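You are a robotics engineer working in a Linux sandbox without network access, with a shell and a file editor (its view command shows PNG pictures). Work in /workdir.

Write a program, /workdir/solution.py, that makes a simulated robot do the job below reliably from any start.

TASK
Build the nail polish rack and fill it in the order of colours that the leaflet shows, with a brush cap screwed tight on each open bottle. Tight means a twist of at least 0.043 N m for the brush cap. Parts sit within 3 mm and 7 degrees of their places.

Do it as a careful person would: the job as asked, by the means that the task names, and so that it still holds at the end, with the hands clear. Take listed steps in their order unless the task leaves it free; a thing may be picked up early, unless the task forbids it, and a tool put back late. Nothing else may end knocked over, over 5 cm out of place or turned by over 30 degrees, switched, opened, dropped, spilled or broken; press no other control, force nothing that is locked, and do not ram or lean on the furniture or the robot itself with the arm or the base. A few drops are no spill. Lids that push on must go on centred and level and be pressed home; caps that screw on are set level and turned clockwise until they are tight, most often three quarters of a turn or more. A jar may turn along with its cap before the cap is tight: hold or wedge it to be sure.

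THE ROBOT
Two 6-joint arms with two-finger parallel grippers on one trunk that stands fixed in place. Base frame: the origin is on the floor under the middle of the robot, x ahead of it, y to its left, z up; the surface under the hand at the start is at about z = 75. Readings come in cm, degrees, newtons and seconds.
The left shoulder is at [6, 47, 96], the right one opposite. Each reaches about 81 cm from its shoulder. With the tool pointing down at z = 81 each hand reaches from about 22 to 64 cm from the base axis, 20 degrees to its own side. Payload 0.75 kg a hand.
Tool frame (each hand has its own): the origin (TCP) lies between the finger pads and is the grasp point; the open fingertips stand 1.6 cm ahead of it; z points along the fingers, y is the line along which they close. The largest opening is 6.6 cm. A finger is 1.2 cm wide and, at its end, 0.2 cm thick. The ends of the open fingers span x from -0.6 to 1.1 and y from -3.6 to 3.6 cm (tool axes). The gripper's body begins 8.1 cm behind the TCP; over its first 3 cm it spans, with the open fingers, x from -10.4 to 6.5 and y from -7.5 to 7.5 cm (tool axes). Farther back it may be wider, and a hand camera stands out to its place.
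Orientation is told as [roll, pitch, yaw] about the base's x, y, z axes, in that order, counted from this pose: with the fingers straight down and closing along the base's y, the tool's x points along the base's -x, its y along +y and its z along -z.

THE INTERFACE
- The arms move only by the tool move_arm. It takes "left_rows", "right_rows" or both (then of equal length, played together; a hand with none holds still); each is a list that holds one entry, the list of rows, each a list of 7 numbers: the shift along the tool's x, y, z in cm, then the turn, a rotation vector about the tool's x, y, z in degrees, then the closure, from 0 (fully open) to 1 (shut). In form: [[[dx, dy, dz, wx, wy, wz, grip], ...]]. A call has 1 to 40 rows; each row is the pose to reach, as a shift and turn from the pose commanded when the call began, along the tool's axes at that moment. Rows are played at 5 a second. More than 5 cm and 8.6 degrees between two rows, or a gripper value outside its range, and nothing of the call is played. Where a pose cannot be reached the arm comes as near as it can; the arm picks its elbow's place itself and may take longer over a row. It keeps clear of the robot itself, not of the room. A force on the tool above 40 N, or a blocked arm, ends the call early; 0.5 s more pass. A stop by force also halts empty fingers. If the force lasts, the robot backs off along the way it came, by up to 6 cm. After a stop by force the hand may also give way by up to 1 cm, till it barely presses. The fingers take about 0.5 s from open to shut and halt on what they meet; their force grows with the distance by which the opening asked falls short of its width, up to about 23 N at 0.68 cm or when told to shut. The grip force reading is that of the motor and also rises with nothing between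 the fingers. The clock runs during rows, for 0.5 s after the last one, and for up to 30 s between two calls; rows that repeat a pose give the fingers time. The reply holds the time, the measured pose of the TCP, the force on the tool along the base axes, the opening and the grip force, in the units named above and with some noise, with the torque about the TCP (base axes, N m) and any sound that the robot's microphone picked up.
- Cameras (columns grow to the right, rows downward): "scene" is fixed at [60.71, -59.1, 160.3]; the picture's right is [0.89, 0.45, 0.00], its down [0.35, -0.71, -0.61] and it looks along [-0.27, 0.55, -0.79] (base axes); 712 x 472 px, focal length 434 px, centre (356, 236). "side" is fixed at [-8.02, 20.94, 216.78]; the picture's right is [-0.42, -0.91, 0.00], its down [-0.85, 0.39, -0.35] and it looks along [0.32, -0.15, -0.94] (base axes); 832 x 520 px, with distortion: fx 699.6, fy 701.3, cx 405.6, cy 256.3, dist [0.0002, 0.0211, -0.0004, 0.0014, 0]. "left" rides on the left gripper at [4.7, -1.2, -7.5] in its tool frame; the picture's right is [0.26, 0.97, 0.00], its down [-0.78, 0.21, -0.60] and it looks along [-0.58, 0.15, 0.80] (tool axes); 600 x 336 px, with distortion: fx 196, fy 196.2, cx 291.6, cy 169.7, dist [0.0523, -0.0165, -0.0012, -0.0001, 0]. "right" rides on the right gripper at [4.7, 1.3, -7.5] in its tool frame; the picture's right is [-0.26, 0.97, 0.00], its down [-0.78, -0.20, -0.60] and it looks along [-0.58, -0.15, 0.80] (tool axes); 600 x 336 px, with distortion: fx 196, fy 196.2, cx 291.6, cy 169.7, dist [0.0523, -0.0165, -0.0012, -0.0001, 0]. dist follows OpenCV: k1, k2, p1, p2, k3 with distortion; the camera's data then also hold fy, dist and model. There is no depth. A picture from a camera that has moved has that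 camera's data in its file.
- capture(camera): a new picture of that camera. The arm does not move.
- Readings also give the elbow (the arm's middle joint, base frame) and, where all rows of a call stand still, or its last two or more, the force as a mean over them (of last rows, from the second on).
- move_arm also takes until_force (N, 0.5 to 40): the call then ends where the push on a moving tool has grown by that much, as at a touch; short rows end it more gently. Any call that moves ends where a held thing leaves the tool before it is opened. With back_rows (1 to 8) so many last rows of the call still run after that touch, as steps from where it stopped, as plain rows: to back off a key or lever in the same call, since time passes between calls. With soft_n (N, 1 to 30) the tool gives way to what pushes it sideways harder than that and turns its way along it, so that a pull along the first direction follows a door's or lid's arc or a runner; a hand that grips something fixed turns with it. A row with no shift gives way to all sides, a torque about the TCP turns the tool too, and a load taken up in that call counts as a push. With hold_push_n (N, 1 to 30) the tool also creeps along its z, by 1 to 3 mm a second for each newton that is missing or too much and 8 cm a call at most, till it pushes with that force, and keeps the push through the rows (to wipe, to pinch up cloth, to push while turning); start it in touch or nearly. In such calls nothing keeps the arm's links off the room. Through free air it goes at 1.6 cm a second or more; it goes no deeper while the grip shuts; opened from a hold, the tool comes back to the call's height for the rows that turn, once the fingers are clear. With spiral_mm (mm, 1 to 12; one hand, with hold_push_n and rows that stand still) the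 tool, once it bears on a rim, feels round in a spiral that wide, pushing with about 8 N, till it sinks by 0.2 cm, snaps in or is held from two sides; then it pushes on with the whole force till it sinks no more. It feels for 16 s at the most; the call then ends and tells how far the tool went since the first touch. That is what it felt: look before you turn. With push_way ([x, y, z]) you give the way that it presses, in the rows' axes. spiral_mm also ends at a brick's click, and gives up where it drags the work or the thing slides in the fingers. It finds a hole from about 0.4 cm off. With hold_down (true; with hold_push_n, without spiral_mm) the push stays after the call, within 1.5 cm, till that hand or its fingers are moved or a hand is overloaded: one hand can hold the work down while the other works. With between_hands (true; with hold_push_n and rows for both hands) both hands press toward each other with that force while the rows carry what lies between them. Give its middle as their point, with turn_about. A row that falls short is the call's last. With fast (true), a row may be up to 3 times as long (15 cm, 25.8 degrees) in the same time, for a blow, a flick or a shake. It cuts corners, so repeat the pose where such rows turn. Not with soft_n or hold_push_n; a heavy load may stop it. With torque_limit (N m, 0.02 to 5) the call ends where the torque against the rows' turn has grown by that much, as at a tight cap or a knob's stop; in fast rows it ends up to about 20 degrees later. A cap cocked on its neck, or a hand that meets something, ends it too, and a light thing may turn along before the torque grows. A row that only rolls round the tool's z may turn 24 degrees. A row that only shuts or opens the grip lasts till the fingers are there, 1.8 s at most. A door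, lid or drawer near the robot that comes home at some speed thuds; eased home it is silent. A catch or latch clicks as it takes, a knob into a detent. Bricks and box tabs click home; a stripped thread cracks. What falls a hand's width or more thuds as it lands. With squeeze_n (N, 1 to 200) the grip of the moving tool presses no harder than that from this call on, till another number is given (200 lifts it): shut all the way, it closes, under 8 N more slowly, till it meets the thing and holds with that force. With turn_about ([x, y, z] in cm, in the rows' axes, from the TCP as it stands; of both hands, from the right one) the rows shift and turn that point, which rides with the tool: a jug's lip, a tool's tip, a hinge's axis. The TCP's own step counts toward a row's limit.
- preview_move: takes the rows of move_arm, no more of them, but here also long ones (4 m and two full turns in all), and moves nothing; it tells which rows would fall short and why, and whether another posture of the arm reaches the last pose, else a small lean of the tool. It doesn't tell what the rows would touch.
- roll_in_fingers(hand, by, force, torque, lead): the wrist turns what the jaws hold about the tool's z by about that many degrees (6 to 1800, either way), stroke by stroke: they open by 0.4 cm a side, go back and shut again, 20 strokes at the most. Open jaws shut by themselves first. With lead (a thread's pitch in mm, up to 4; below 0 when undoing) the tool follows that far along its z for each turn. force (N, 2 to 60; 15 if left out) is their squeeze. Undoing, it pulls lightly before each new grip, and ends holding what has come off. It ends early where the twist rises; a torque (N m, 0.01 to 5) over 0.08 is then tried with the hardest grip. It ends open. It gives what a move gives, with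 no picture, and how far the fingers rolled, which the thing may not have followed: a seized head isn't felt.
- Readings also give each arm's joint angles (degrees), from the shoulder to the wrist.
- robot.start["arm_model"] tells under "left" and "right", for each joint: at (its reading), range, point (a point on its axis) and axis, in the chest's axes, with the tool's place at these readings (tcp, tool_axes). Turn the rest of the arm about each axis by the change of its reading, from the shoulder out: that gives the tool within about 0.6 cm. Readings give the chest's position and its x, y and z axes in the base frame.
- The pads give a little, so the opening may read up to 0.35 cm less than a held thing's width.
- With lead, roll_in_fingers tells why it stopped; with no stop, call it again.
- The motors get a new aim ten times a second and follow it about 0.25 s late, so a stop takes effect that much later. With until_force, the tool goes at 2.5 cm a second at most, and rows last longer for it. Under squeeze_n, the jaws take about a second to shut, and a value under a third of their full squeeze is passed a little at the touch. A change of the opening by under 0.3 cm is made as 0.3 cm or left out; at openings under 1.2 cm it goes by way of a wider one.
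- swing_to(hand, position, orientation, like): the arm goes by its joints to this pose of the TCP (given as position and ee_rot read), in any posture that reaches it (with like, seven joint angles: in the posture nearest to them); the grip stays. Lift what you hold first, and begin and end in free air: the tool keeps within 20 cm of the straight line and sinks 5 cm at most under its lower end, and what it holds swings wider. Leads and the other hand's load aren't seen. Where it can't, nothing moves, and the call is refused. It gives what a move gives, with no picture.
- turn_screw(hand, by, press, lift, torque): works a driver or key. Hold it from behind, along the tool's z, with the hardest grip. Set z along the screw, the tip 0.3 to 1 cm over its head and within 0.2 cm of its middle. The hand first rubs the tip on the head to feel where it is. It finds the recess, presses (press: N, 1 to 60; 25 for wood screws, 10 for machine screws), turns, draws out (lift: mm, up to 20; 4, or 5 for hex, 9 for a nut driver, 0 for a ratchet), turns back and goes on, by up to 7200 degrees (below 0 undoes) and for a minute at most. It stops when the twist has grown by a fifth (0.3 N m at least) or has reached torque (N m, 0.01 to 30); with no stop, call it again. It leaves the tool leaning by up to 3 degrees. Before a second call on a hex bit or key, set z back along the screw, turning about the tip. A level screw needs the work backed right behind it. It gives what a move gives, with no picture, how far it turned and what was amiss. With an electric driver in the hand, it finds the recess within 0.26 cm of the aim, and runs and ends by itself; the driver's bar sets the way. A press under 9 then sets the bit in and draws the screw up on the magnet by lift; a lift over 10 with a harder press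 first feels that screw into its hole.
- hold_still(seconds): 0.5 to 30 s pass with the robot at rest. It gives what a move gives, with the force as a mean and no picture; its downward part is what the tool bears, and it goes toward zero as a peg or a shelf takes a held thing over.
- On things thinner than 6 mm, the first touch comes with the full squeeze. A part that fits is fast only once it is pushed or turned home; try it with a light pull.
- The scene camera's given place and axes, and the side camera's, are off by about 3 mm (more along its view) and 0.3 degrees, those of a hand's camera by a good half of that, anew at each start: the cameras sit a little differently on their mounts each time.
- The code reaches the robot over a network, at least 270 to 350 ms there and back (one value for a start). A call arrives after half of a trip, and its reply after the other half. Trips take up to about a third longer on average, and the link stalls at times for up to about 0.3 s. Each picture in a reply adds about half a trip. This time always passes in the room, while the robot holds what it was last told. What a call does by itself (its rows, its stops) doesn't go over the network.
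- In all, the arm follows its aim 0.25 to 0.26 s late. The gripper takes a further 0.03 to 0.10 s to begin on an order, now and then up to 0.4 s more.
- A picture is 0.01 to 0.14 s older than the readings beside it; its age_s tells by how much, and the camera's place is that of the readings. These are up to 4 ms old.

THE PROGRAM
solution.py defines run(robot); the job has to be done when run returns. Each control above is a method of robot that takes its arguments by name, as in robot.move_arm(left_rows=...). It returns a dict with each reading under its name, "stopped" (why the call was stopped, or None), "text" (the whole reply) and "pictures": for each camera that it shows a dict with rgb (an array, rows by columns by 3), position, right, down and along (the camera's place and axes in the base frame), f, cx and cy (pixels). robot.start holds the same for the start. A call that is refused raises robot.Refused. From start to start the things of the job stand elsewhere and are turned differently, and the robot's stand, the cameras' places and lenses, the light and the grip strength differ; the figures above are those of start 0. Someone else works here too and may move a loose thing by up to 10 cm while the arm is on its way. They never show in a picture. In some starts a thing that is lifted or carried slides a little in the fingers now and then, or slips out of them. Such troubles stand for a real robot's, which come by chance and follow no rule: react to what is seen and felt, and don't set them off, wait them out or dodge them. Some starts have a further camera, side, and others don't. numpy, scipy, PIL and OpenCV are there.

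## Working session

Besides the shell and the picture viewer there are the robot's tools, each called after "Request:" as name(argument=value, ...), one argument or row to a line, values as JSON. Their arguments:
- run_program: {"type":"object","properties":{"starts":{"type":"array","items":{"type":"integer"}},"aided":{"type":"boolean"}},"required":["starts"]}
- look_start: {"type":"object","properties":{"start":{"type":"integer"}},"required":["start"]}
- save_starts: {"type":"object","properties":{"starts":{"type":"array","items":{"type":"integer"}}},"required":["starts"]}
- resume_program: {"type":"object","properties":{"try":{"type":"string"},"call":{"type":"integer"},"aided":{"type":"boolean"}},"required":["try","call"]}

Start 0 reads:
time: 0.0
left_position: [34.72, 7.12, 100.91]
left_ee_rot: [0.6, 0.4, -0.1]
left_ft_force: [0.3, -0.2, 0.0]
left_wrist_torque: [0.0, 0.0, -0.04]
left_grip_width: 6.6
left_grasp_force: 0.0
left_joint angles: [54.2, 28.2, 0.0, 59.4, 0.0, 93.1, 54.1]
left_elbow: [17.42, 31.22, 119.59]
right_position: [31.06, -17.05, 107.22]
right_ee_rot: [-0.5, 0.3, 0.0]
right_ft_force: [0.0, -0.3, 0.1]
right_wrist_torque: [-0.02, -0.01, -0.01]
right_grip_width: 6.6
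right_grasp_force: 0.1
right_joint angles: [50.1, 6.6, 0.0, 79.5, -0.1, 94.6, 50.0]
right_elbow: [12.0, -39.81, 125.1]
chest position: [-0.01, 0.0, 95.99]
chest axes: [[1.0, -0.0002, 0.0], [0.0002, 1.0, 0.0], [0.0, 0.0, 1.0]]
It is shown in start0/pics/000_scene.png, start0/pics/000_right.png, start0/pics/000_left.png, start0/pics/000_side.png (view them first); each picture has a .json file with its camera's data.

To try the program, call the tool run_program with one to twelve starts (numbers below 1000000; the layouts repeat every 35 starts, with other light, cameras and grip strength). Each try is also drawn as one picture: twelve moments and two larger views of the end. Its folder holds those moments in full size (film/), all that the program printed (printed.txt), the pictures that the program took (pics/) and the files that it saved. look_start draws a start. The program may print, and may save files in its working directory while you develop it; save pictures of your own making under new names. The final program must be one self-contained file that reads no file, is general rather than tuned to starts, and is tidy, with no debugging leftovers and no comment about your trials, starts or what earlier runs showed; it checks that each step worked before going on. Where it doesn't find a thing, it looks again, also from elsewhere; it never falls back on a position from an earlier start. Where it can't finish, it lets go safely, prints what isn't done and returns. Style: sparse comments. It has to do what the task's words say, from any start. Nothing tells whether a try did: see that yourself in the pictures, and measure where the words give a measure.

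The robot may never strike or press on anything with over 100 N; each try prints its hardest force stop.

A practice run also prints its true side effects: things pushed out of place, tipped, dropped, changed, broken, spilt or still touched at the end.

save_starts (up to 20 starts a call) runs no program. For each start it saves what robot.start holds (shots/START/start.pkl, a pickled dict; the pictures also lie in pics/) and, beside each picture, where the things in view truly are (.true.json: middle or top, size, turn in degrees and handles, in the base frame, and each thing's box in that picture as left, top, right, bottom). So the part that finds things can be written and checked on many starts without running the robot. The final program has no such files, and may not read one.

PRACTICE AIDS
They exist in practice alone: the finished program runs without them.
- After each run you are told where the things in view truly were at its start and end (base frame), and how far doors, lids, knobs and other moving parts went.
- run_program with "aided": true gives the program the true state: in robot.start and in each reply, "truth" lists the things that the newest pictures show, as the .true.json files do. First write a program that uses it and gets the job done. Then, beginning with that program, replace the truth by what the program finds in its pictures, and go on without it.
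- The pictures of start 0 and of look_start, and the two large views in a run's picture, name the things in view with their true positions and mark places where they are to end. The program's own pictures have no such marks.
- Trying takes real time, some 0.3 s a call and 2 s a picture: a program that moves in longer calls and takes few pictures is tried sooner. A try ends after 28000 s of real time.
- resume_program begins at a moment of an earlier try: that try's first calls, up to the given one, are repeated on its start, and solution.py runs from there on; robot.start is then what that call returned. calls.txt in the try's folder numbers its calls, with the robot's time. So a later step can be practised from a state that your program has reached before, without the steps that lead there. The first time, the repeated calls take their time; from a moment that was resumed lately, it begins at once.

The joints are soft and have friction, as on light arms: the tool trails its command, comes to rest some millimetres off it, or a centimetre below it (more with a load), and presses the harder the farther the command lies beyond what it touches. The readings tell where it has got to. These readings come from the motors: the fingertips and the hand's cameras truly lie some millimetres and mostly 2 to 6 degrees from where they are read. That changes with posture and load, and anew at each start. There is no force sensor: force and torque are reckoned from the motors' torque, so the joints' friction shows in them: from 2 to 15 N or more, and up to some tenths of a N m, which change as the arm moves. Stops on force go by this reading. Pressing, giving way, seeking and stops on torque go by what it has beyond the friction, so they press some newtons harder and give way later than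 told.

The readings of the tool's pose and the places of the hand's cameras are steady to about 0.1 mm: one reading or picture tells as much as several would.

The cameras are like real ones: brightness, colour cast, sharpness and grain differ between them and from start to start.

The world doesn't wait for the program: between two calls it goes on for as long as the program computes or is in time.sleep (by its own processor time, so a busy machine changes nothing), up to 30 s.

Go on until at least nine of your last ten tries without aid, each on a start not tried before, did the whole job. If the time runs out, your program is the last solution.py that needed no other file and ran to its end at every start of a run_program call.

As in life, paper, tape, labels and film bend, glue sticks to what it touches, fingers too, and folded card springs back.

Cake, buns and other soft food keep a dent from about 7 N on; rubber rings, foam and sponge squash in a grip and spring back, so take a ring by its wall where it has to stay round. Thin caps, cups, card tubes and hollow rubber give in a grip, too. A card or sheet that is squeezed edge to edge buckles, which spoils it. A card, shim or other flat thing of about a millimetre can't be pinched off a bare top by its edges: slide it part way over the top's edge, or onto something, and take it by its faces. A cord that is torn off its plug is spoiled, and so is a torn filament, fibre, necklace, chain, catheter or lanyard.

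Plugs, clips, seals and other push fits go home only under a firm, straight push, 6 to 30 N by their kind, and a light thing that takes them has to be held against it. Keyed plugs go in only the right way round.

```bash
cd /workdir; ls -laR . | head -50; nproc; free -g; python3 -c "import cv2, scipy, numpy; print(cv2.__version__, scipy.__version__, numpy.__version__)"; for f in start0/pics/*.json; do echo $f; cat $f; echo; done
```

```text
.:
total 16
drwxr-xr-x  4 agent agent 4096 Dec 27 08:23 .
drwxr-xr-x 22 root  root  4096 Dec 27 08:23 ..
drwxr-xr-x  2 agent agent 4096 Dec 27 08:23 pics
drwxr-xr-x  3 agent agent 4096 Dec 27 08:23 start0

./pics:
total 8
drwxr-xr-x 2 agent agent 4096 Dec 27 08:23 .
drwxr-xr-x 4 agent agent 4096 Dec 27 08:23 ..

./start0:
total 12
drwxr-xr-x 3 agent agent 4096 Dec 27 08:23 .
drwxr-xr-x 4 agent agent 4096 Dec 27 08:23 ..
drwxr-xr-x 2 agent agent 4096 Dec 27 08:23 pics

./start0/pics:
total 1788
drwxr-xr-x 2 agent agent   4096 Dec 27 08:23 .
drwxr-xr-x 3 agent agent   4096 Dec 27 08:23 ..
-rw-r--r-- 1 agent agent    274 Jan  1  1970 000_left.json
-rw-r--r-- 1 agent agent 282624 Jan  1  1970 000_left.png
-rw-r--r-- 1 agent agent    279 Jan  1  1970 000_right.json
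-rw-r--r-- 1 agent agent 288522 Jan  1  1970 000_right.png
-rw-r--r-- 1 agent agent    193 Jan  1  1970 000_scene.json
-rw-r--r-- 1 agent agent 552012 Jan  1  1970 000_scene.png
-rw-r--r-- 1 agent agent    275 Jan  1  1970 000_side.json
-rw-r--r-- 1 agent agent 676044 Jan  1  1970 000_side.png
2
               total        used        free      shared  buff/cache   available
Mem:               3           0           3           0           0           3
Swap:              0           0           0
4.12.0 1.16.1 2.3.5
start0/pics/000_left.json
{"position": [30.06, 5.79, 108.46], "right": [-0.2542, 0.967, 0.0121], "down": [0.7798, 0.1975, 0.5941], "along": [0.5721, 0.1605, -0.8044], "f": 196.0, "cx": 291.6, "cy": 169.7, "fy": 196.2, "dist": [0.0523, -0.0165, -0.0012, -0.0001, 0], "model": "radial", "age_s": 0.028}
start0/pics/000_right.json
{"position": [26.46, -15.66, 114.77], "right": [0.2563, 0.9666, -0.0092], "down": [0.7781, -0.2005, 0.5953], "along": [0.5735, -0.1598, -0.8035], "f": 196.0, "cx": 291.6, "cy": 169.7, "fy": 196.2, "dist": [0.0523, -0.0165, -0.0012, -0.0001, 0], "model": "radial", "age_s": 0.015}
start0/pics/000_scene.json
{"position": [60.71, -59.1, 160.3], "right": [0.8945, 0.4471, 0.0], "down": [0.3538, -0.7078, -0.6115], "along": [-0.2734, 0.547, -0.7913], "f": 433.7, "cx": 356.0, "cy": 236.0, "age_s": 0.057}
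start0/pics/000_side.json
{"position": [-8.02, 20.94, 216.78], "right": [-0.4176, -0.9086, 0.0], "down": [-0.8511, 0.3911, -0.3503], "along": [0.3183, -0.1463, -0.9366], "f": 699.6, "cx": 405.6, "cy": 256.3, "fy": 701.3, "dist": [0.0002, 0.0211, -0.0004, 0.0014, 0], "model": "radial", "age_s": 0.059}
```

View /workdir/start0/pics/000_scene.png

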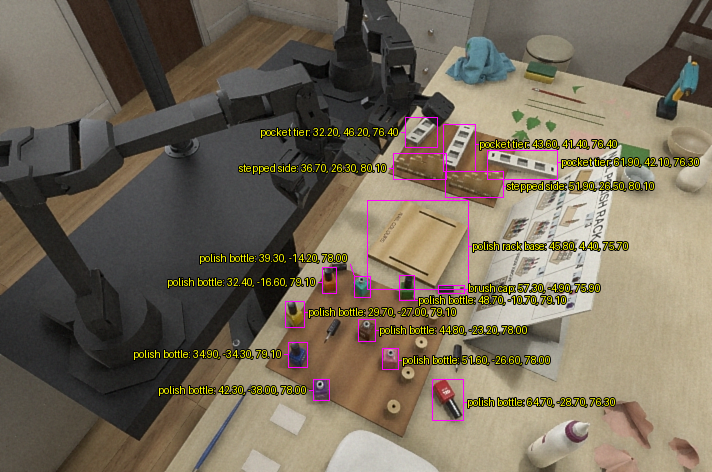

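View /workdir/start0/pics/000_right.png

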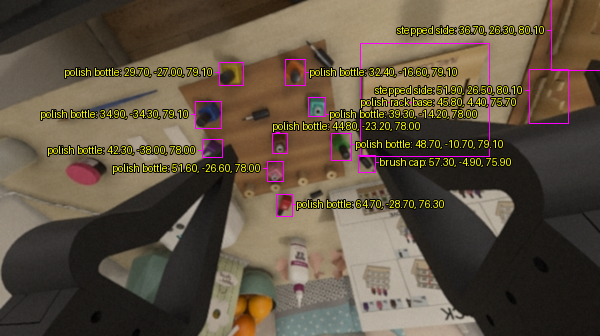

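View /workdir/start0/pics/000_left.png

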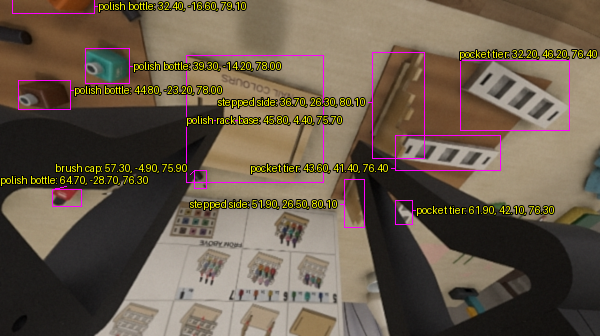

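View /workdir/start0/pics/000_side.png

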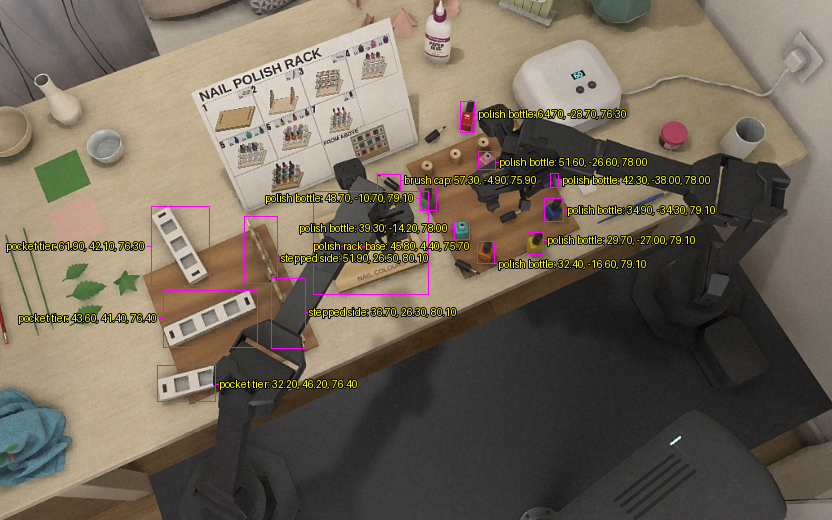

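Request:
save_starts(
  starts=[0,1,2,3,4,5,6,7,8,9,10,11,12,13,14,15,16,17,18,19],
)

```text
shots/0: start.pkl, pics/000_scene.true.json, pics/000_right.true.json, pics/000_left.true.json, pics/000_side.true.json
shots/1: start.pkl, pics/000_scene.true.json, pics/000_right.true.json, pics/000_left.true.json, pics/000_side.true.json
shots/2: start.pkl, pics/000_scene.true.json, pics/000_right.true.json, pics/000_left.true.json, pics/000_side.true.json
shots/3: start.pkl, pics/000_scene.true.json, pics/000_right.true.json, pics/000_left.true.json, pics/000_side.true.json
shots/4: start.pkl, pics/000_scene.true.json, pics/000_right.true.json, pics/000_left.true.json, pics/000_side.true.json
shots/5: start.pkl, pics/000_scene.true.json, pics/000_right.true.json, pics/000_left.true.json, pics/000_side.true.json
shots/6: start.pkl, pics/000_scene.true.json, pics/000_right.true.json, pics/000_left.true.json, pics/000_side.true.json
shots/7: start.pkl, pics/000_scene.true.json, pics/000_right.true.json, pics/000_left.true.json, pics/000_side.true.json
shots/8: start.pkl, pics/000_scene.true.json, pics/000_right.true.json, pics/000_left.true.json, pics/000_side.true.json
shots/9: start.pkl, pics/000_scene.true.json, pics/000_right.true.json, pics/000_left.true.json, pics/000_side.true.json
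shots/10: start.pkl, pics/000_scene.true.json, pics/000_right.true.json, pics/000_left.true.json, pics/000_side.true.json
shots/11: start.pkl, pics/000_scene.true.json, pics/000_right.true.json, pics/000_left.true.json, pics/000_side.true.json
shots/12: start.pkl, pics/000_scene.true.json, pics/000_right.true.json, pics/000_left.true.json, pics/000_side.true.json
shots/13: start.pkl, pics/000_scene.true.json, pics/000_right.true.json, pics/000_left.true.json, pics/000_side.true.json
shots/14: start.pkl, pics/000_scene.true.json, pics/000_right.true.json, pics/000_left.true.json, pics/000_side.true.json
shots/15: start.pkl, pics/000_scene.true.json, pics/000_right.true.json, pics/000_left.true.json, pics/000_side.true.json
shots/16: start.pkl, pics/000_scene.true.json, pics/000_right.true.json, pics/000_left.true.json, pics/000_side.true.json
shots/17: start.pkl, pics/000_scene.true.json, pics/000_right.true.json, pics/000_left.true.json, pics/000_side.true.json
shots/18: start.pkl, pics/000_scene.true.json, pics/000_right.true.json, pics/000_left.true.json, pics/000_side.true.json
shots/19: start.pkl, pics/000_scene.true.json, pics/000_right.true.json, pics/000_left.true.json, pics/000_side.true.json
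```

Request:
save_starts(
  starts=[20,21,22,23,24,25,26,27,28,29,30,31,32,33,34],
)

```text
shots/20: start.pkl, pics/000_scene.true.json, pics/000_right.true.json, pics/000_left.true.json, pics/000_side.true.json
shots/21: start.pkl, pics/000_scene.true.json, pics/000_right.true.json, pics/000_left.true.json, pics/000_side.true.json
shots/22: start.pkl, pics/000_scene.true.json, pics/000_right.true.json, pics/000_left.true.json, pics/000_side.true.json
shots/23: start.pkl, pics/000_scene.true.json, pics/000_right.true.json, pics/000_left.true.json, pics/000_side.true.json
shots/24: start.pkl, pics/000_scene.true.json, pics/000_right.true.json, pics/000_left.true.json, pics/000_side.true.json
shots/25: start.pkl, pics/000_scene.true.json, pics/000_right.true.json, pics/000_left.true.json, pics/000_side.true.json
shots/26: start.pkl, pics/000_scene.true.json, pics/000_right.true.json, pics/000_left.true.json, pics/000_side.true.json
shots/27: start.pkl, pics/000_scene.true.json, pics/000_right.true.json, pics/000_left.true.json, pics/000_side.true.json
shots/28: start.pkl, pics/000_scene.true.json, pics/000_right.true.json, pics/000_left.true.json, pics/000_side.true.json
shots/29: start.pkl, pics/000_scene.true.json, pics/000_right.true.json, pics/000_left.true.json, pics/000_side.true.json
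shots/30: start.pkl, pics/000_scene.true.json, pics/000_right.true.json, pics/000_left.true.json, pics/000_side.true.json
shots/31: start.pkl, pics/000_scene.true.json, pics/000_right.true.json, pics/000_left.true.json, pics/000_side.true.json
shots/32: start.pkl, pics/000_scene.true.json, pics/000_right.true.json, pics/000_left.true.json, pics/000_side.true.json
shots/33: start.pkl, pics/000_scene.true.json, pics/000_right.true.json, pics/000_left.true.json, pics/000_side.true.json
shots/34: start.pkl, pics/000_scene.true.json, pics/000_right.true.json, pics/000_left.true.json, pics/000_side.true.json
```

```bash
cd /workdir; ls -R shots/0; cat shots/0/pics/000_scene.true.json; echo; cat shots/0/pics/000_side.true.json; python3 -c "
import pickle
d=pickle.load(open('shots/0/start.pkl','rb'))
for k,v in d.items():
    if k=='pictures':
        for c,p in v.items(): print(c,{a:(b if a!='rgb' else b.shape) for a,b in p.items()})
    else: print(k,repr(v))
"
```

```text
shots/0:
pics
start.pkl

shots/0/pics:
000_left.json
000_left.png
000_left.true.json
000_right.json
000_right.png
000_right.true.json
000_scene.json
000_scene.png
000_scene.true.json
000_side.json
000_side.png
000_side.true.json
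{"time_s": 0.0, "things": [{"name": "polish rack base", "centre": [45.8, 4.4, 75.7], "size": [20.0, 17.6, 1.5], "yaw": -94.0, "tilt": 0, "foot_top_z": [75.0, 76.5], "box": [367, 200, 468, 289]}, {"name": "stepped side", "centre": [36.7, 26.3, 80.1], "size": [0.6, 14.1, 8.8], "yaw": -89.0, "tilt": 0, "foot_top_z": [75.7, 84.5], "box": [393, 153, 446, 179]}, {"name": "stepped side", "centre": [51.9, 26.5, 80.1], "size": [0.6, 14.1, 8.8], "yaw": -89.0, "tilt": 0, "foot_top_z": [75.7, 84.5], "box": [445, 171, 503, 197]}, {"name": "pocket tier", "centre": [32.2, 46.2, 76.4], "size": [18.8, 4.2, 1.6], "yaw": -100.0, "tilt": 0, "foot_top_z": [75.6, 77.2], "box": [405, 117, 437, 147]}, {"name": "pocket tier", "centre": [43.6, 41.4, 76.4], "size": [18.8, 4.2, 1.6], "yaw": -89.0, "tilt": 0, "foot_top_z": [75.6, 77.2], "box": [443, 124, 475, 171]}, {"name": "pocket tier", "centre": [61.9, 42.1, 76.3], "size": [18.8, 4.2, 1.6], "yaw": 9.0, "tilt": 3, "foot_top_z": [75.0, 77.5], "box": [487, 150, 557, 179]}, {"name": "polish bottle", "centre": [64.7, -28.7, 76.3], "size": [2.7, 2.7, 7.1], "yaw": -128.0, "tilt": 90, "foot_top_z": [75.0, 77.7], "box": [432, 379, 463, 420]}, {"name": "polish bottle", "centre": [32.4, -16.6, 79.1], "size": [2.7, 2.7, 7.1], "yaw": -138.0, "tilt": 0, "foot_top_z": [75.6, 82.7], "box": [322, 267, 336, 293]}, {"name": "polish bottle", "centre": [29.7, -27.0, 79.1], "size": [2.7, 2.7, 7.1], "yaw": -17.0, "tilt": 0, "foot_top_z": [75.6, 82.7], "box": [285, 301, 304, 327]}, {"name": "polish bottle", "centre": [48.7, -10.7, 79.1], "size": [2.7, 2.7, 7.1], "yaw": 122.0, "tilt": 0, "foot_top_z": [75.6, 82.7], "box": [399, 275, 414, 300]}, {"name": "polish bottle", "centre": [39.3, -14.2, 78.0], "size": [2.7, 2.7, 4.8], "yaw": 162.0, "tilt": 0, "foot_top_z": [75.6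, 80.4], "box": [354, 276, 370, 297]}, {"name": "polish bottle", "centre": [34.9, -34.3, 79.1], "size": [2.7, 2.7, 7.1], "yaw": 93.0, "tilt": 0, "foot_top_z": [75.6, 82.7], "box": [288, 342, 307, 367]}, {"name": "polish bottle", "centre": [42.3, -38.0, 78.0], "size": [2.7, 2.7, 4.8], "yaw": 32.0, "tilt": 0, "foot_top_z": [75.6, 80.4], "box": [313, 379, 329, 400]}, {"name": "polish bottle", "centre": [51.6, -26.6, 78.0], "size": [2.7, 2.7, 4.8], "yaw": -70.0, "tilt": 0, "foot_top_z": [75.6, 80.4], "box": [382, 348, 398, 369]}, {"name": "polish bottle", "centre": [44.8, -23.2, 78.0], "size": [2.7, 2.7, 4.8], "yaw": -4.0, "tilt": 0, "foot_top_z": [75.6, 80.4], "box": [358, 319, 375, 341]}, {"name": "brush cap", "centre": [57.3, -4.9, 75.9], "size": [1.8, 1.8, 5.8], "yaw": 126.0, "tilt": 92, "foot_top_z": [74.7, 77.1], "box": [438, 285, 464, 293]}]}
{"time_s": 0.0, "things": [{"name": "polish rack base", "centre": [45.8, 4.4, 75.7], "size": [20.0, 17.6, 1.5], "yaw": -94.0, "tilt": 0, "foot_top_z": [75.0, 76.5], "box": [313, 191, 428, 294]}, {"name": "stepped side", "centre": [36.7, 26.3, 80.1], "size": [0.6, 14.1, 8.8], "yaw": -89.0, "tilt": 0, "foot_top_z": [75.7, 84.5], "box": [271, 278, 305, 348]}, {"name": "stepped side", "centre": [51.9, 26.5, 80.1], "size": [0.6, 14.1, 8.8], "yaw": -89.0, "tilt": 0, "foot_top_z": [75.7, 84.5], "box": [244, 216, 277, 283]}, {"name": "pocket tier", "centre": [32.2, 46.2, 76.4], "size": [18.8, 4.2, 1.6], "yaw": -100.0, "tilt": 0, "foot_top_z": [75.6, 77.2], "box": [157, 365, 215, 401]}, {"name": "pocket tier", "centre": [43.6, 41.4, 76.4], "size": [18.8, 4.2, 1.6], "yaw": -89.0, "tilt": 0, "foot_top_z": [75.6, 77.2], "box": [163, 290, 257, 347]}, {"name": "pocket tier", "centre": [61.9, 42.1, 76.3], "size": [18.8, 4.2, 1.6], "yaw": 9.0, "tilt":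 3, "foot_top_z": [75.0, 77.5], "box": [151, 206, 209, 285]}, {"name": "polish bottle", "centre": [64.7, -28.7, 76.3], "size": [2.7, 2.7, 7.1], "yaw": -128.0, "tilt": 90, "foot_top_z": [75.0, 77.7], "box": [460, 101, 474, 132]}, {"name": "polish bottle", "centre": [32.4, -16.6, 79.1], "size": [2.7, 2.7, 7.1], "yaw": -138.0, "tilt": 0, "foot_top_z": [75.6, 82.7], "box": [477, 241, 494, 263]}, {"name": "polish bottle", "centre": [29.7, -27.0, 79.1], "size": [2.7, 2.7, 7.1], "yaw": -17.0, "tilt": 0, "foot_top_z": [75.6, 82.7], "box": [527, 232, 543, 254]}, {"name": "polish bottle", "centre": [48.7, -10.7, 79.1], "size": [2.7, 2.7, 7.1], "yaw": 122.0, "tilt": 0, "foot_top_z": [75.6, 82.7], "box": [420, 187, 436, 210]}, {"name": "polish bottle", "centre": [39.3, -14.2, 78.0], "size": [2.7, 2.7, 4.8], "yaw": 162.0, "tilt": 0, "foot_top_z": [75.6, 80.4], "box": [454, 221, 469, 239]}, {"name": "polish bottle", "centre": [34.9, -34.3, 79.1], "size": [2.7, 2.7, 7.1], "yaw": 93.0, "tilt": 0, "foot_top_z": [75.6, 82.7], "box": [544, 198, 563, 221]}, {"name": "polish bottle", "centre": [42.3, -38.0, 78.0], "size": [2.7, 2.7, 4.8], "yaw": 32.0, "tilt": 0, "foot_top_z": [75.6, 80.4], "box": [550, 173, 558, 187]}, {"name": "polish bottle", "centre": [51.6, -26.6, 78.0], "size": [2.7, 2.7, 4.8], "yaw": -70.0, "tilt": 0, "foot_top_z": [75.6, 80.4], "box": [478, 151, 495, 169]}, {"name": "polish bottle", "centre": [44.8, -23.2, 78.0], "size": [2.7, 2.7, 4.8], "yaw": -4.0, "tilt": 0, "foot_top_z": [75.6, 80.4]}, {"name": "brush cap", "centre": [57.3, -4.9, 75.9], "size": [1.8, 1.8, 5.8], "yaw": 126.0, "tilt": 92, "foot_top_z": [74.7, 77.1], "box": [377, 174, 400, 191]}]}stopped None
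text 'time: 0.0\nleft_position: [34.72, 7.12, 100.91]\nleft_ee_rot: [0.6, 0.4, -0.1]\nleft_ft_force: [0.3, -0.2, 0.0]\nleft_wrist_torque: [0.0, 0.0, -0.04]\nleft_grip_width: 6.6\nleft_grasp_force: 0.0\nleft_joint angles: [54.2, 28.2, 0.0, 59.4, 0.0, 93.1, 54.1]\nleft_elbow: [17.42, 31.22, 119.59]\nright_position: [31.06, -17.05, 107.22]\nright_ee_rot: [-0.5, 0.3, 0.0]\nright_ft_force: [0.0, -0.3, 0.1]\nright_wrist_torque: [-0.02, -0.01, -0.01]\nright_grip_width: 6.6\nright_grasp_force: 0.1\nright_joint angles: [50.1, 6.6, 0.0, 79.5, -0.1, 94.6, 50.0]\nright_elbow: [12.0, -39.81, 125.1]\nchest position: [-0.01, 0.0, 95.99]\nchest axes: [[1.0, -0.0002, 0.0], [0.0002, 1.0, 0.0], [0.0, 0.0, 1.0]]'
time 0.0
left_position [34.72, 7.12, 100.91]
left_ee_rot [0.6, 0.4, -0.1]
left_ft_force [0.3, -0.2, 0.0]
left_wrist_torque [0.0, 0.0, -0.04]
left_grip_width 6.6
left_grasp_force 0.0
left_joint angles [54.2, 28.2, 0.0, 59.4, 0.0, 93.1, 54.1]
left_elbow [17.42, 31.22, 119.59]
right_position [31.06, -17.05, 107.22]
right_ee_rot [-0.5, 0.3, 0.0]
right_ft_force [0.0, -0.3, 0.1]
right_wrist_torque [-0.02, -0.01, -0.01]
right_grip_width 6.6
right_grasp_force 0.1
right_joint angles [50.1, 6.6, 0.0, 79.5, -0.1, 94.6, 50.0]
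right_elbow [12.0, -39.81, 125.1]
chest position [-0.01, 0.0, 95.99]
chest axes [[1.0, -0.0002, 0.0], [0.0002, 1.0, 0.0], [0.0, 0.0, 1.0]]
scene {'position': array([ 60.71, -59.1 , 160.3 ]), 'right': array([0.8945, 0.4471, 0.    ]), 'down': array([ 0.3538, -0.7078, -0.6115]), 'along': array([-0.2734,  0.547 , -0.7913]), 'f': 433.7, 'cx': 356.0, 'cy': 236.0, 'age_s': 0.057, 'rgb': (472, 712, 3)}
right {'position': array([ 26.46, -15.66, 114.77]), 'right': array([ 0.2563,  0.9666, -0.0092]), 'down': array([ 0.7781, -0.2005,  0.5953]), 'along': array([ 0.5735, -0.1598, -0.8035]), 'f': 196.0, 'cx': 291.6, 'cy': 169.7, 'fy': 196.2, 'dist': array([ 0.0523, -0.0165, -0.0012, -0.0001,  0.    ]), 'model': 'radial', 'age_s': 0.015, 'rgb': (336, 600, 3)}
left {'position': array([ 30.06,   5.79, 108.46]), 'right': array([-0.2542,  0.967 ,  0.0121]), 'down': array([0.7798, 0.1975, 0.5941]), 'along': array([ 0.5721,  0.1605, -0.8044]), 'f': 196.0, 'cx': 291.6, 'cy': 169.7, 'fy': 196.2, 'dist': array([ 0.0523, -0.0165, -0.0012, -0.0001,  0.    ]), 'model': 'radial', 'age_s': 0.028, 'rgb': (336, 600, 3)}
side {'position': array([ -8.02,  20.94, 216.78]), 'right': array([-0.4176, -0.9086,  0.    ]), 'down': array([-0.8511,  0.3911, -0.3503]), 'along': array([ 0.3183, -0.1463, -0.9366]), 'f': 699.6, 'cx': 405.6, 'cy': 256.3, 'fy': 701.3, 'dist': array([ 0.0002,  0.0211, -0.0004,  0.0014,  0.    ]), 'model': 'radial', 'age_s': 0.059, 'rgb': (520, 832, 3)}
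arm_model {'left': {'at': [54.24, 28.18, 0.0, 59.44, 0.03, 93.13, 54.14], 'range': [[-175.0, 175.0], [-104.0, 70.0], [0.0, 0.0], [2.0, 178.0], [-175.0, 175.0], [-105.0, 126.0], [-175.0, 175.0]], 'point': [[6.0, 47.0, -4.8], [6.0, 47.0, 0.0], [6.0, 47.0, 0.0], [17.35, 31.24, 23.63], [29.02, 15.03, 24.46], [34.86, 6.92, 24.88], [34.78, 7.03, 14.41]], 'axis': [[0.0, 0.0, -1.0], [0.8115, 0.5844, 0.0], [0.0, 0.0, 0.0], [0.8115, 0.5844, 0.0], [-0.5839, 0.8108, -0.0415], [0.8115, 0.5844, -0.0006], [0.0081, -0.0102, 0.9999]], 'slides': [False, False, False, False, False, False, False], 'tcp': [34.71, 7.13, 4.91], 'tool_axes': [[-1.0, 0.0009, 0.0073], [0.001, 0.9999, 0.0102], [-0.0073, 0.0102, -0.9999]]}, 'right': {'at': [50.12, 6.58, 0.0, 79.48, -0.08, 94.55, 50.04], 'range': [[-175.0, 175.0], [-104.0, 70.0], [0.0, 0.0], [2.0, 178.0], [-175.0, 175.0], [-105.0, 126.0], [-175.0, 175.0]], 'point': [[6.0, -47.0, -4.81], [6.0, -47.0, 0.0], [6.0, -47.0, 0.0], [12.0, -39.82, 29.12], [24.79, -24.51, 30.49], [31.19, -16.86, 31.18], [31.13, -16.95, 20.71]], 'axis': [[0.0, 0.0, 1.0], [-0.7674, 0.6412, 0.0], [0.0, 0.0, 0.0], [-0.7674, 0.6412, 0.0], [0.6397, 0.7656, 0.0687], [-0.7673, 0.6413, -0.0014], [-0.0058, -0.0092, -0.9999]], 'slides': [False, False, False, False, False, False, False], 'tcp': [31.08, -17.04, 11.21], 'tool_axes': [[-1.0, -0.0005, 0.005], [-0.0005, 1.0, -0.0092], [-0.005, -0.0092, -0.9999]]}}
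```

```bash
cd /workdir; mkdir -p v; cat > mont.py <<'E'
import sys, cv2, numpy as np
def mont(ims, cols, out, scale=1):
    ims=[cv2.resize(i,None,fx=scale,fy=scale,interpolation=cv2.INTER_CUBIC) if scale!=1 else i for i in ims]
    h=max(i.shape[0] for i in ims); w=max(i.shape[1] for i in ims)
    rows=(len(ims)+cols-1)//cols
    M=np.zeros((rows*h,cols*w,3),np.uint8)
    for k,i in enumerate(ims):
        r,c=divmod(k,cols); M[r*h:r*h+i.shape[0],c*w:c*w+i.shape[1]]=i
    cv2.imwrite(out,M)
if __name__=='__main__':
    out=sys.argv[1]; cols=int(sys.argv[2]); sc=float(sys.argv[3])
    ims=[]
    for f in sys.argv[4:]:
        i=cv2.imread(f); cv2.putText(i,f[-34:],(4,14),0,0.45,(0,255,255),1); ims.append(i)
    mont(ims,cols,out,sc)
E
python3 -c "
import cv2
i=cv2.imread('shots/0/pics/000_side.png'); cv2.imwrite('v/a.png',cv2.resize(i[0:420,130:620],None,fx=3,fy=3,interpolation=cv2.INTER_CUBIC))
i=cv2.imread('shots/0/pics/000_scene.png'); cv2.imwrite('v/b.png',cv2.resize(i[90:450,250:640],None,fx=3.5,fy=3.5,interpolation=cv2.INTER_CUBIC))
i=cv2.imread('shots/0/pics/000_left.png'); cv2.imwrite('v/c.png',cv2.resize(i,None,fx=2.5,fy=2.5,interpolation=cv2.INTER_CUBIC))
"
```

```text
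(no output)
```

View /workdir/v/a.png

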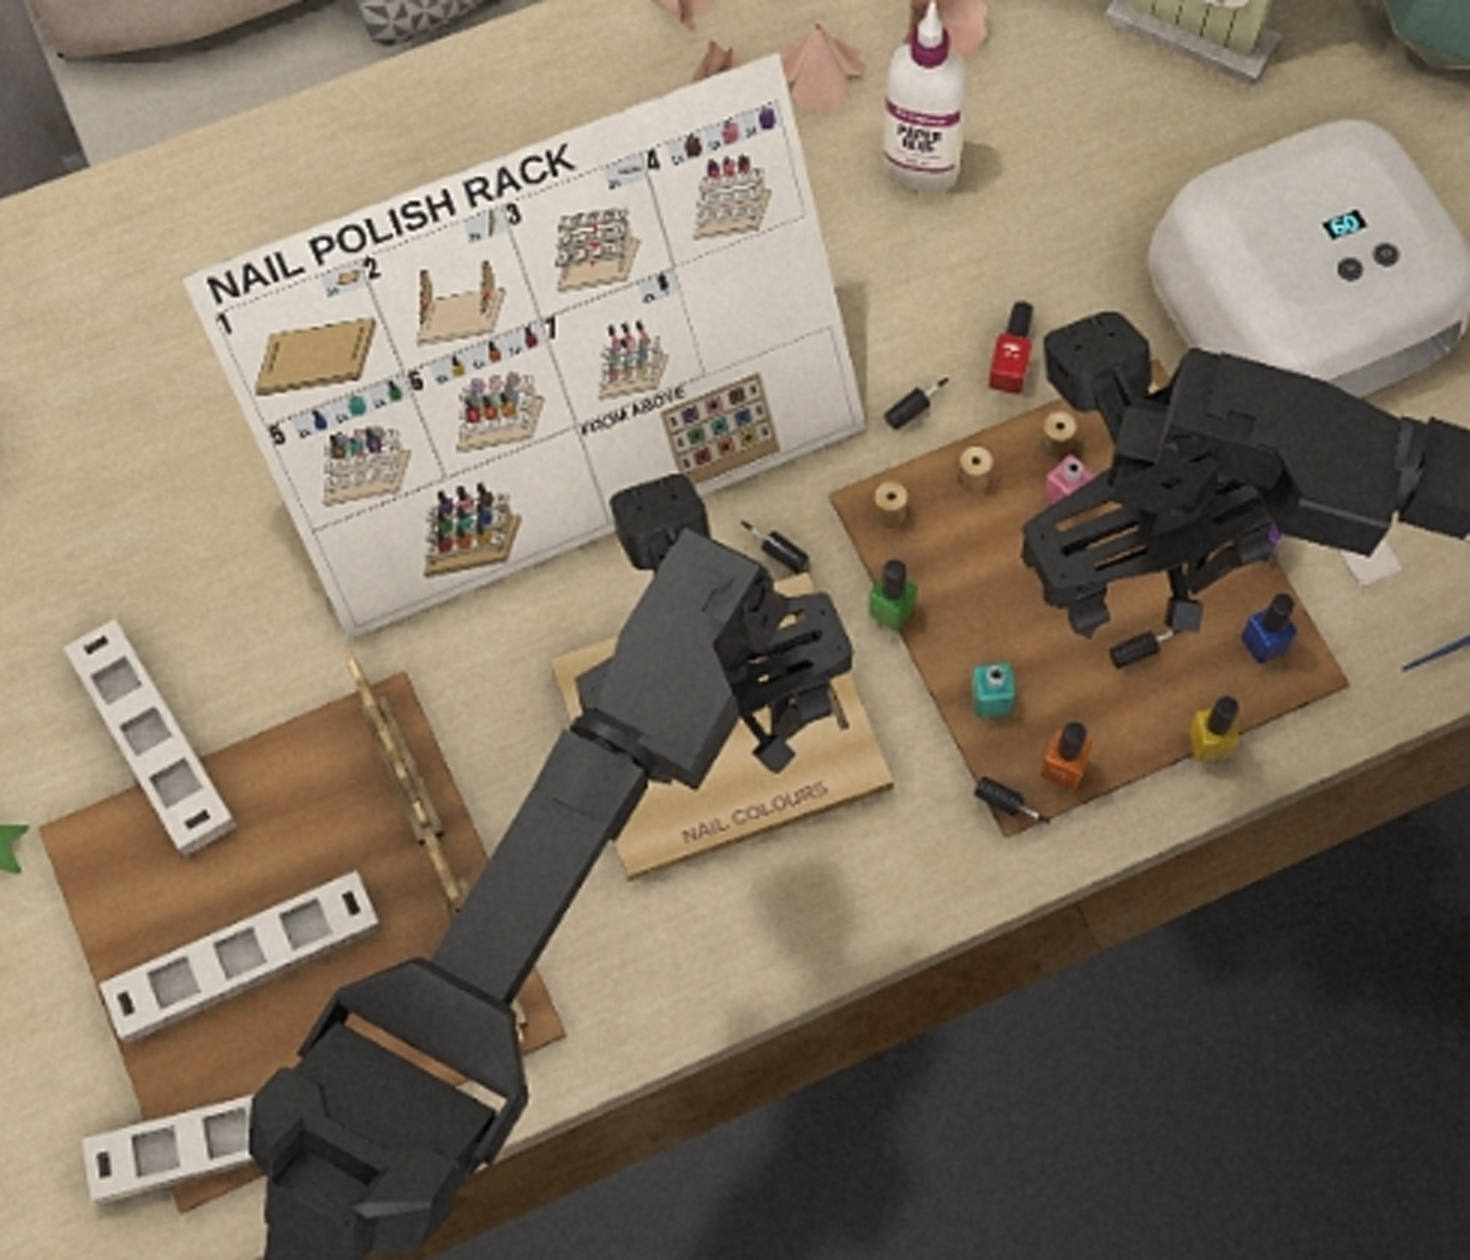

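View /workdir/v/b.png

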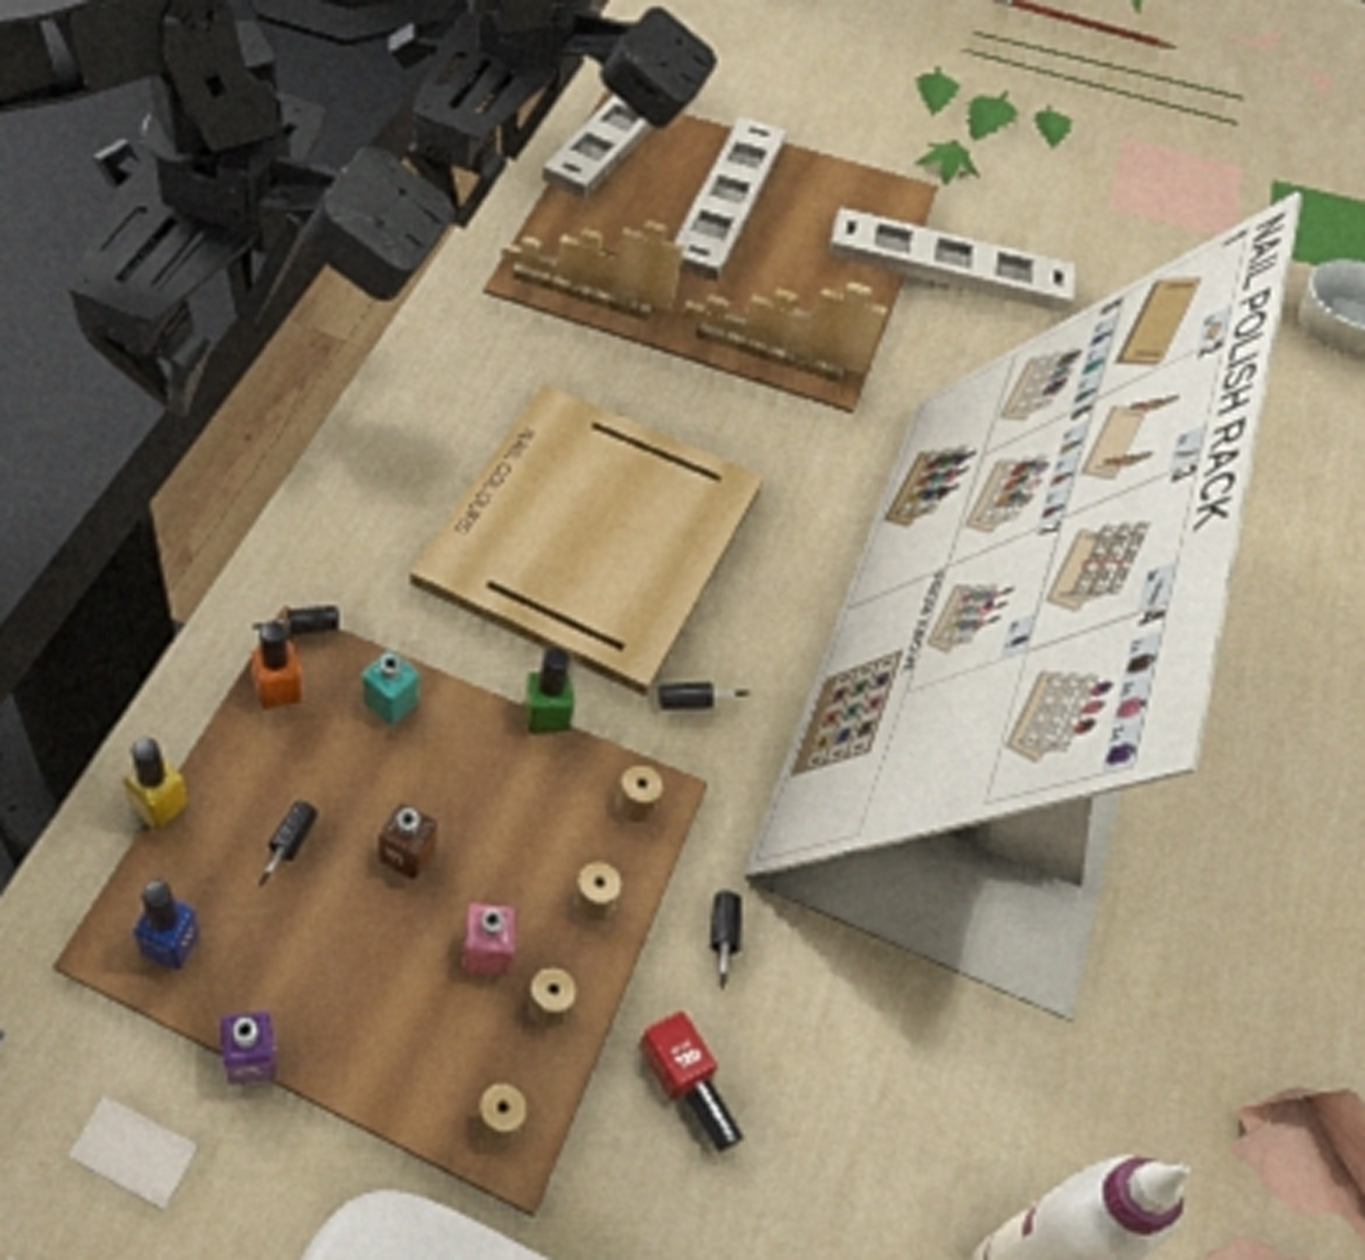

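View /workdir/v/c.png

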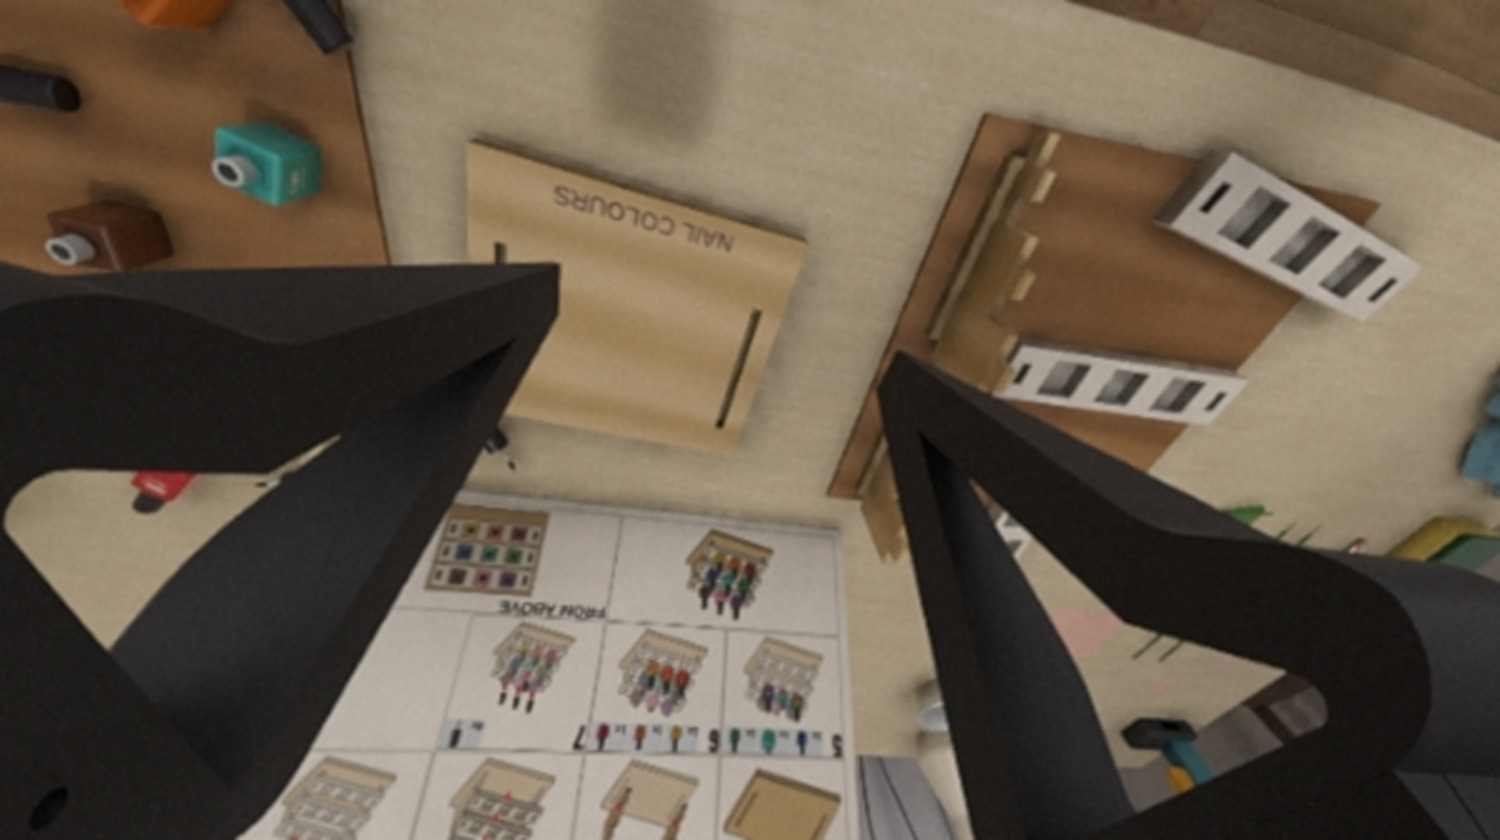

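```bash
cd /workdir; python3 mont.py v/a.png 2 1 shots/{1,2,3,4,5,6}/pics/000_side.png;  python3 mont.py v/b.png 2 1 shots/{1,2,3,4,5,6}/pics/000_scene.png; cat > lst.py <<'E'
import json,sys,glob
for s in range(35):
    T={}
    for f in glob.glob(f'shots/{s}/pics/*.true.json'):
        for t in json.load(open(f))['things']:
            T[(t['name'],tuple(t['centre']))]=t
    print('== start',s, len(glob.glob(f'shots/{s}/pics/*.png')))
    for n in ['polish rack base','stepped side','pocket tier','polish bottle','brush cap']:
        L=[t for k,t in T.items() if k[0]==n]
        print('  ',n[:12],' '.join('(%.0f,%.0f,%.1f|%d,%d%s)'%(*t['centre'],t['yaw'],t['tilt'],'o' if t['size'][2]==4.8 else '') for t in L))
    o=[k for k in T if k[0] not in ['polish rack base','stepped side','pocket tier','polish bottle','brush cap']]
    if o: print(o)
E
python3 lst.py | head -80
```

```text
== start 0 4
   polish rack  (46,4,75.7|-94,0)
   stepped side (37,26,80.1|-89,0) (52,26,80.1|-89,0)
   pocket tier (32,46,76.4|-100,0) (44,41,76.4|-89,0) (62,42,76.3|9,3)
   polish bottl (65,-29,76.3|-128,90) (32,-17,79.1|-138,0) (30,-27,79.1|-17,0) (49,-11,79.1|122,0) (39,-14,78.0|162,0o) (35,-34,79.1|93,0) (42,-38,78.0|32,0o) (52,-27,78.0|-70,0o) (45,-23,78.0|-4,0o)
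   brush cap (57,-5,75.9|126,92)
== start 1 4
   polish rack  (37,0,75.7|94,0)
   stepped side (31,21,80.1|-94,0) (46,20,80.1|-94,0)
   pocket tier (31,36,76.4|-94,0) (40,35,76.4|-94,0) (54,30,76.4|-176,0)
   polish bottl (32,-34,79.1|1,0) (45,-17,79.1|-24,0) (54,-30,79.1|-131,0) (25,-49,76.3|-35,90) (39,-13,76.3|160,90o) (32,-17,79.1|84,0) (44,-26,78.0|163,0o) (44,-32,78.0|71,0o) (32,-25,78.0|-117,0o)
   brush cap (55,-18,76.5|104,92)
== start 2 4
   polish rack  (45,-3,75.7|-91,0)
   stepped side (33,16,80.1|-89,0) (48,17,80.1|-89,0)
   pocket tier (31,31,76.4|-89,0) (40,31,76.4|-89,0) (49,32,76.4|-89,0)
   polish bottl (58,-44,76.3|102,90) (40,-29,79.1|-119,0) (30,-37,79.1|76,0) (40,-47,79.1|139,0) (25,-39,78.0|173,0o) (34,-33,79.1|24,0) (25,-44,78.0|-79,0o) (33,-48,78.0|32,0o) (44,-40,78.0|165,0o)
   brush cap (55,-15,75.9|-153,92)
== start 3 4
   polish rack  (46,-1,75.7|-98,0)
   stepped side (36,22,80.1|-91,0) (52,21,80.1|-91,0)
   pocket tier (37,37,76.4|-94,0) (44,36,76.4|-91,0) (58,37,76.4|-21,0)
   polish bottl (35,-11,76.3|125,90) (43,-21,79.1|-7,0) (33,-42,79.1|-96,0) (47,-35,79.1|31,0) (72,-32,77.4|36,0o) (50,-25,79.1|-157,0) (54,-38,78.0|150,0o) (44,-43,78.0|62,0o) (63,-30,76.3|-157,90o)
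   brush cap (61,-21,75.9|-42,92)
== start 4 4
   polish rack  (39,-11,75.7|96,0)
   stepped side (33,9,80.1|-87,0) (48,10,80.1|-87,0)
   pocket tier (26,27,76.4|86,0) (39,24,76.4|-87,0) (53,25,76.4|137,0)
   polish bottl (46,-50,79.1|-119,0) (33,-46,79.1|-69,0) (26,-20,76.3|76,90) (25,-37,79.1|134,0) (42,-35,78.0|85,0o) (30,-53,79.1|-158,0) (28,-46,78.0|11,0o) (39,-26,78.0|-76,0o) (38,-45,78.0|82,0o)
   brush cap (48,-31,76.5|93,92)
== start 5 4
   polish rack  (36,-3,75.7|-90,0)
   stepped side (28,15,80.1|-90,0) (43,15,80.1|-90,0)
   pocket tier (26,30,76.4|-90,0) (35,30,76.4|-90,0) (47,34,76.4|140,0)
   polish bottl (35,-38,79.1|-108,0) (20,-53,76.3|68,90) (29,-47,79.1|-57,0) (36,-32,79.1|-1,0) (26,-42,78.0|98,0o) (38,-43,79.1|29,0) (51,-45,77.7|-127,15o) (33,-17,76.3|41,90o) (29,-32,78.0|169,0o)
   brush cap (46,-17,75.9|-127,92)
== start 6 4
   polish rack  (47,-2,75.7|-97,0)
   stepped side (43,14,80.1|-88,0) (58,15,80.1|-88,0)
   pocket tier (38,26,76.4|91,0) (49,33,76.4|-72,0) (68,28,76.3|145,3)
   polish bottl (45,-40,79.1|-146,0) (58,-46,79.1|83,0) (50,-41,79.1|-165,0) (43,-48,79.1|-118,0) (51,-27,78.0|-4,0o) (53,-36,79.1|-160,0) (44,-32,78.0|-122,0o) (52,-21,78.0|34,0o) (34,-18,76.3|141,90o)
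   brush cap (62,-18,75.9|22,92)
== start 7 4
   polish rack  (40,-2,75.7|-87,0)
   stepped side (32,21,80.1|-93,0) (47,20,80.1|-93,0)
   pocket tier (29,37,76.4|84,0) (40,32,76.4|102,0) (54,36,76.4|128,0)
   polish bottl (39,-26,79.1|164,0) (36,-19,79.1|-154,0) (27,-12,76.3|-44,90) (53,-42,79.1|121,0) (44,-30,78.0|-150,0o) (32,-32,79.1|-90,0) (27,-47,76.3|-89,90o) (37,-46,76.3|105,90o) (27,-36,78.0|-158,0o)
   brush cap (56,-3,76.0|167,94)
== start 8 4
   polish rack  (34,-6,75.7|-97,0)
   stepped side (27,10,80.1|-91,0) (42,10,80.1|-91,0)
   pocket tier (28,34,76.4|-102,0) (34,25,76.4|-91,0) (47,25,76.4|45,0)
   polish bottl (29,-52,79.1|54,0) (43,-41,79.1|-33,0) (38,-26,79.1|40,0) (23,-35,79.1|-3,0) (21,-24,77.6|-158,20o) (38,-47,79.1|-156,0) (31,-41,78.0|42,0o) (24,-30,78.0|-79,0o) (32,-35,78.0|-141,0o)
   brush cap (49,-25,75.9|151,92)
== start 9 4
   polish rack  (46,0,75.7|-74,0)
   stepped side (41,21,80.1|-90,0) (57,21,80.1|-90,0)
   pocket tier (38,34,76.4|-89,0) (50,41,76.4|-87,0) (68,32,76.2|-149,3)
   polish bottl (42,-50,76.3|-33,90) (47,-22,79.1|79,0) (41,-26,79.1|121,0) (64,-31,79.1|114,0) (50,-26,78.0|-1,0o) (49,-40,79.1|-93,0) (40,-43,78.0|-177,0o) (51,-31,78.0|8,0o) (41,-33,78.0|-130,0o)
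   brush cap (61,-15,76.5|-179,92)
== start 10 4
   polish rack  (40,-8,75.7|-91,0)
   stepped side (34,15,80.1|-88,0) (49,16,80.1|-88,0)
   pocket tier (31,30,76.4|-88,0) (40,30,76.4|-88,0) (54,34,76.4|142,0)
   polish bottl (26,-16,76.3|83,90) (44,-22,79.1|-52,0) (32,-33,79.1|-31,0) (25,-42,79.1|-140,0) (25,-32,78.0|75,0o) (39,-33,79.1|-162,0) (20,-50,76.3|-91,90o) (30,-40,78.0|70,0o) (35,-23,78.0|-111,0o)
   brush cap (53,-9,75.9|-173,92)
== start 11 4
   polish rack  (49,10,75.7|179,0)
   stepped side (41,30,80.1|-92,0) (57,30,80.1|-92,0)
   pocket tier (41,53,76.4|-111,0) (52,45,76.4|91,0) (58,45,76.4|-92,0)
   polish bottl (51,-8,79.1|-107,0) (61,-20,79.1|80,0) (64,-26,79.1|32,0) (55,-31,79.1|-171,0) (31,-15,76.3|97,90o) (50,-33,79.1|-51,0) (39,-14,78.0|62,0o) (48,-25,78.0|-54,0o) (68,-32,76.3|-45,90o)
   brush cap (63,3,75.9|-99,92)
== start 12 4
   polish rack  (36,1,75.7|119,0)
   stepped side (34,21,80.1|-89,0) (49,21,80.1|-89,0)
   pocket tier (34,42,76.4|-84,0) (41,36,76.4|-89,0) (54,36,76.4|-2,0)
   polish bottl (42,-33,79.1|156,0) (41,-11,76.3|-118,90) (26,-40,79.1|-41,0) (40,-38,79.1|167,0) (26,-20,78.0|86,0o) (25,-25,79.1|-72,0) (43,-26,78.0|-101,0o) (45,-16,78.0|28,0o) (36,-33,78.0|-70,0o)
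   brush cap (54,-16,76.7|129,109)
== start 13 4
   polish rack  (53,6,75.7|-109,0)
```

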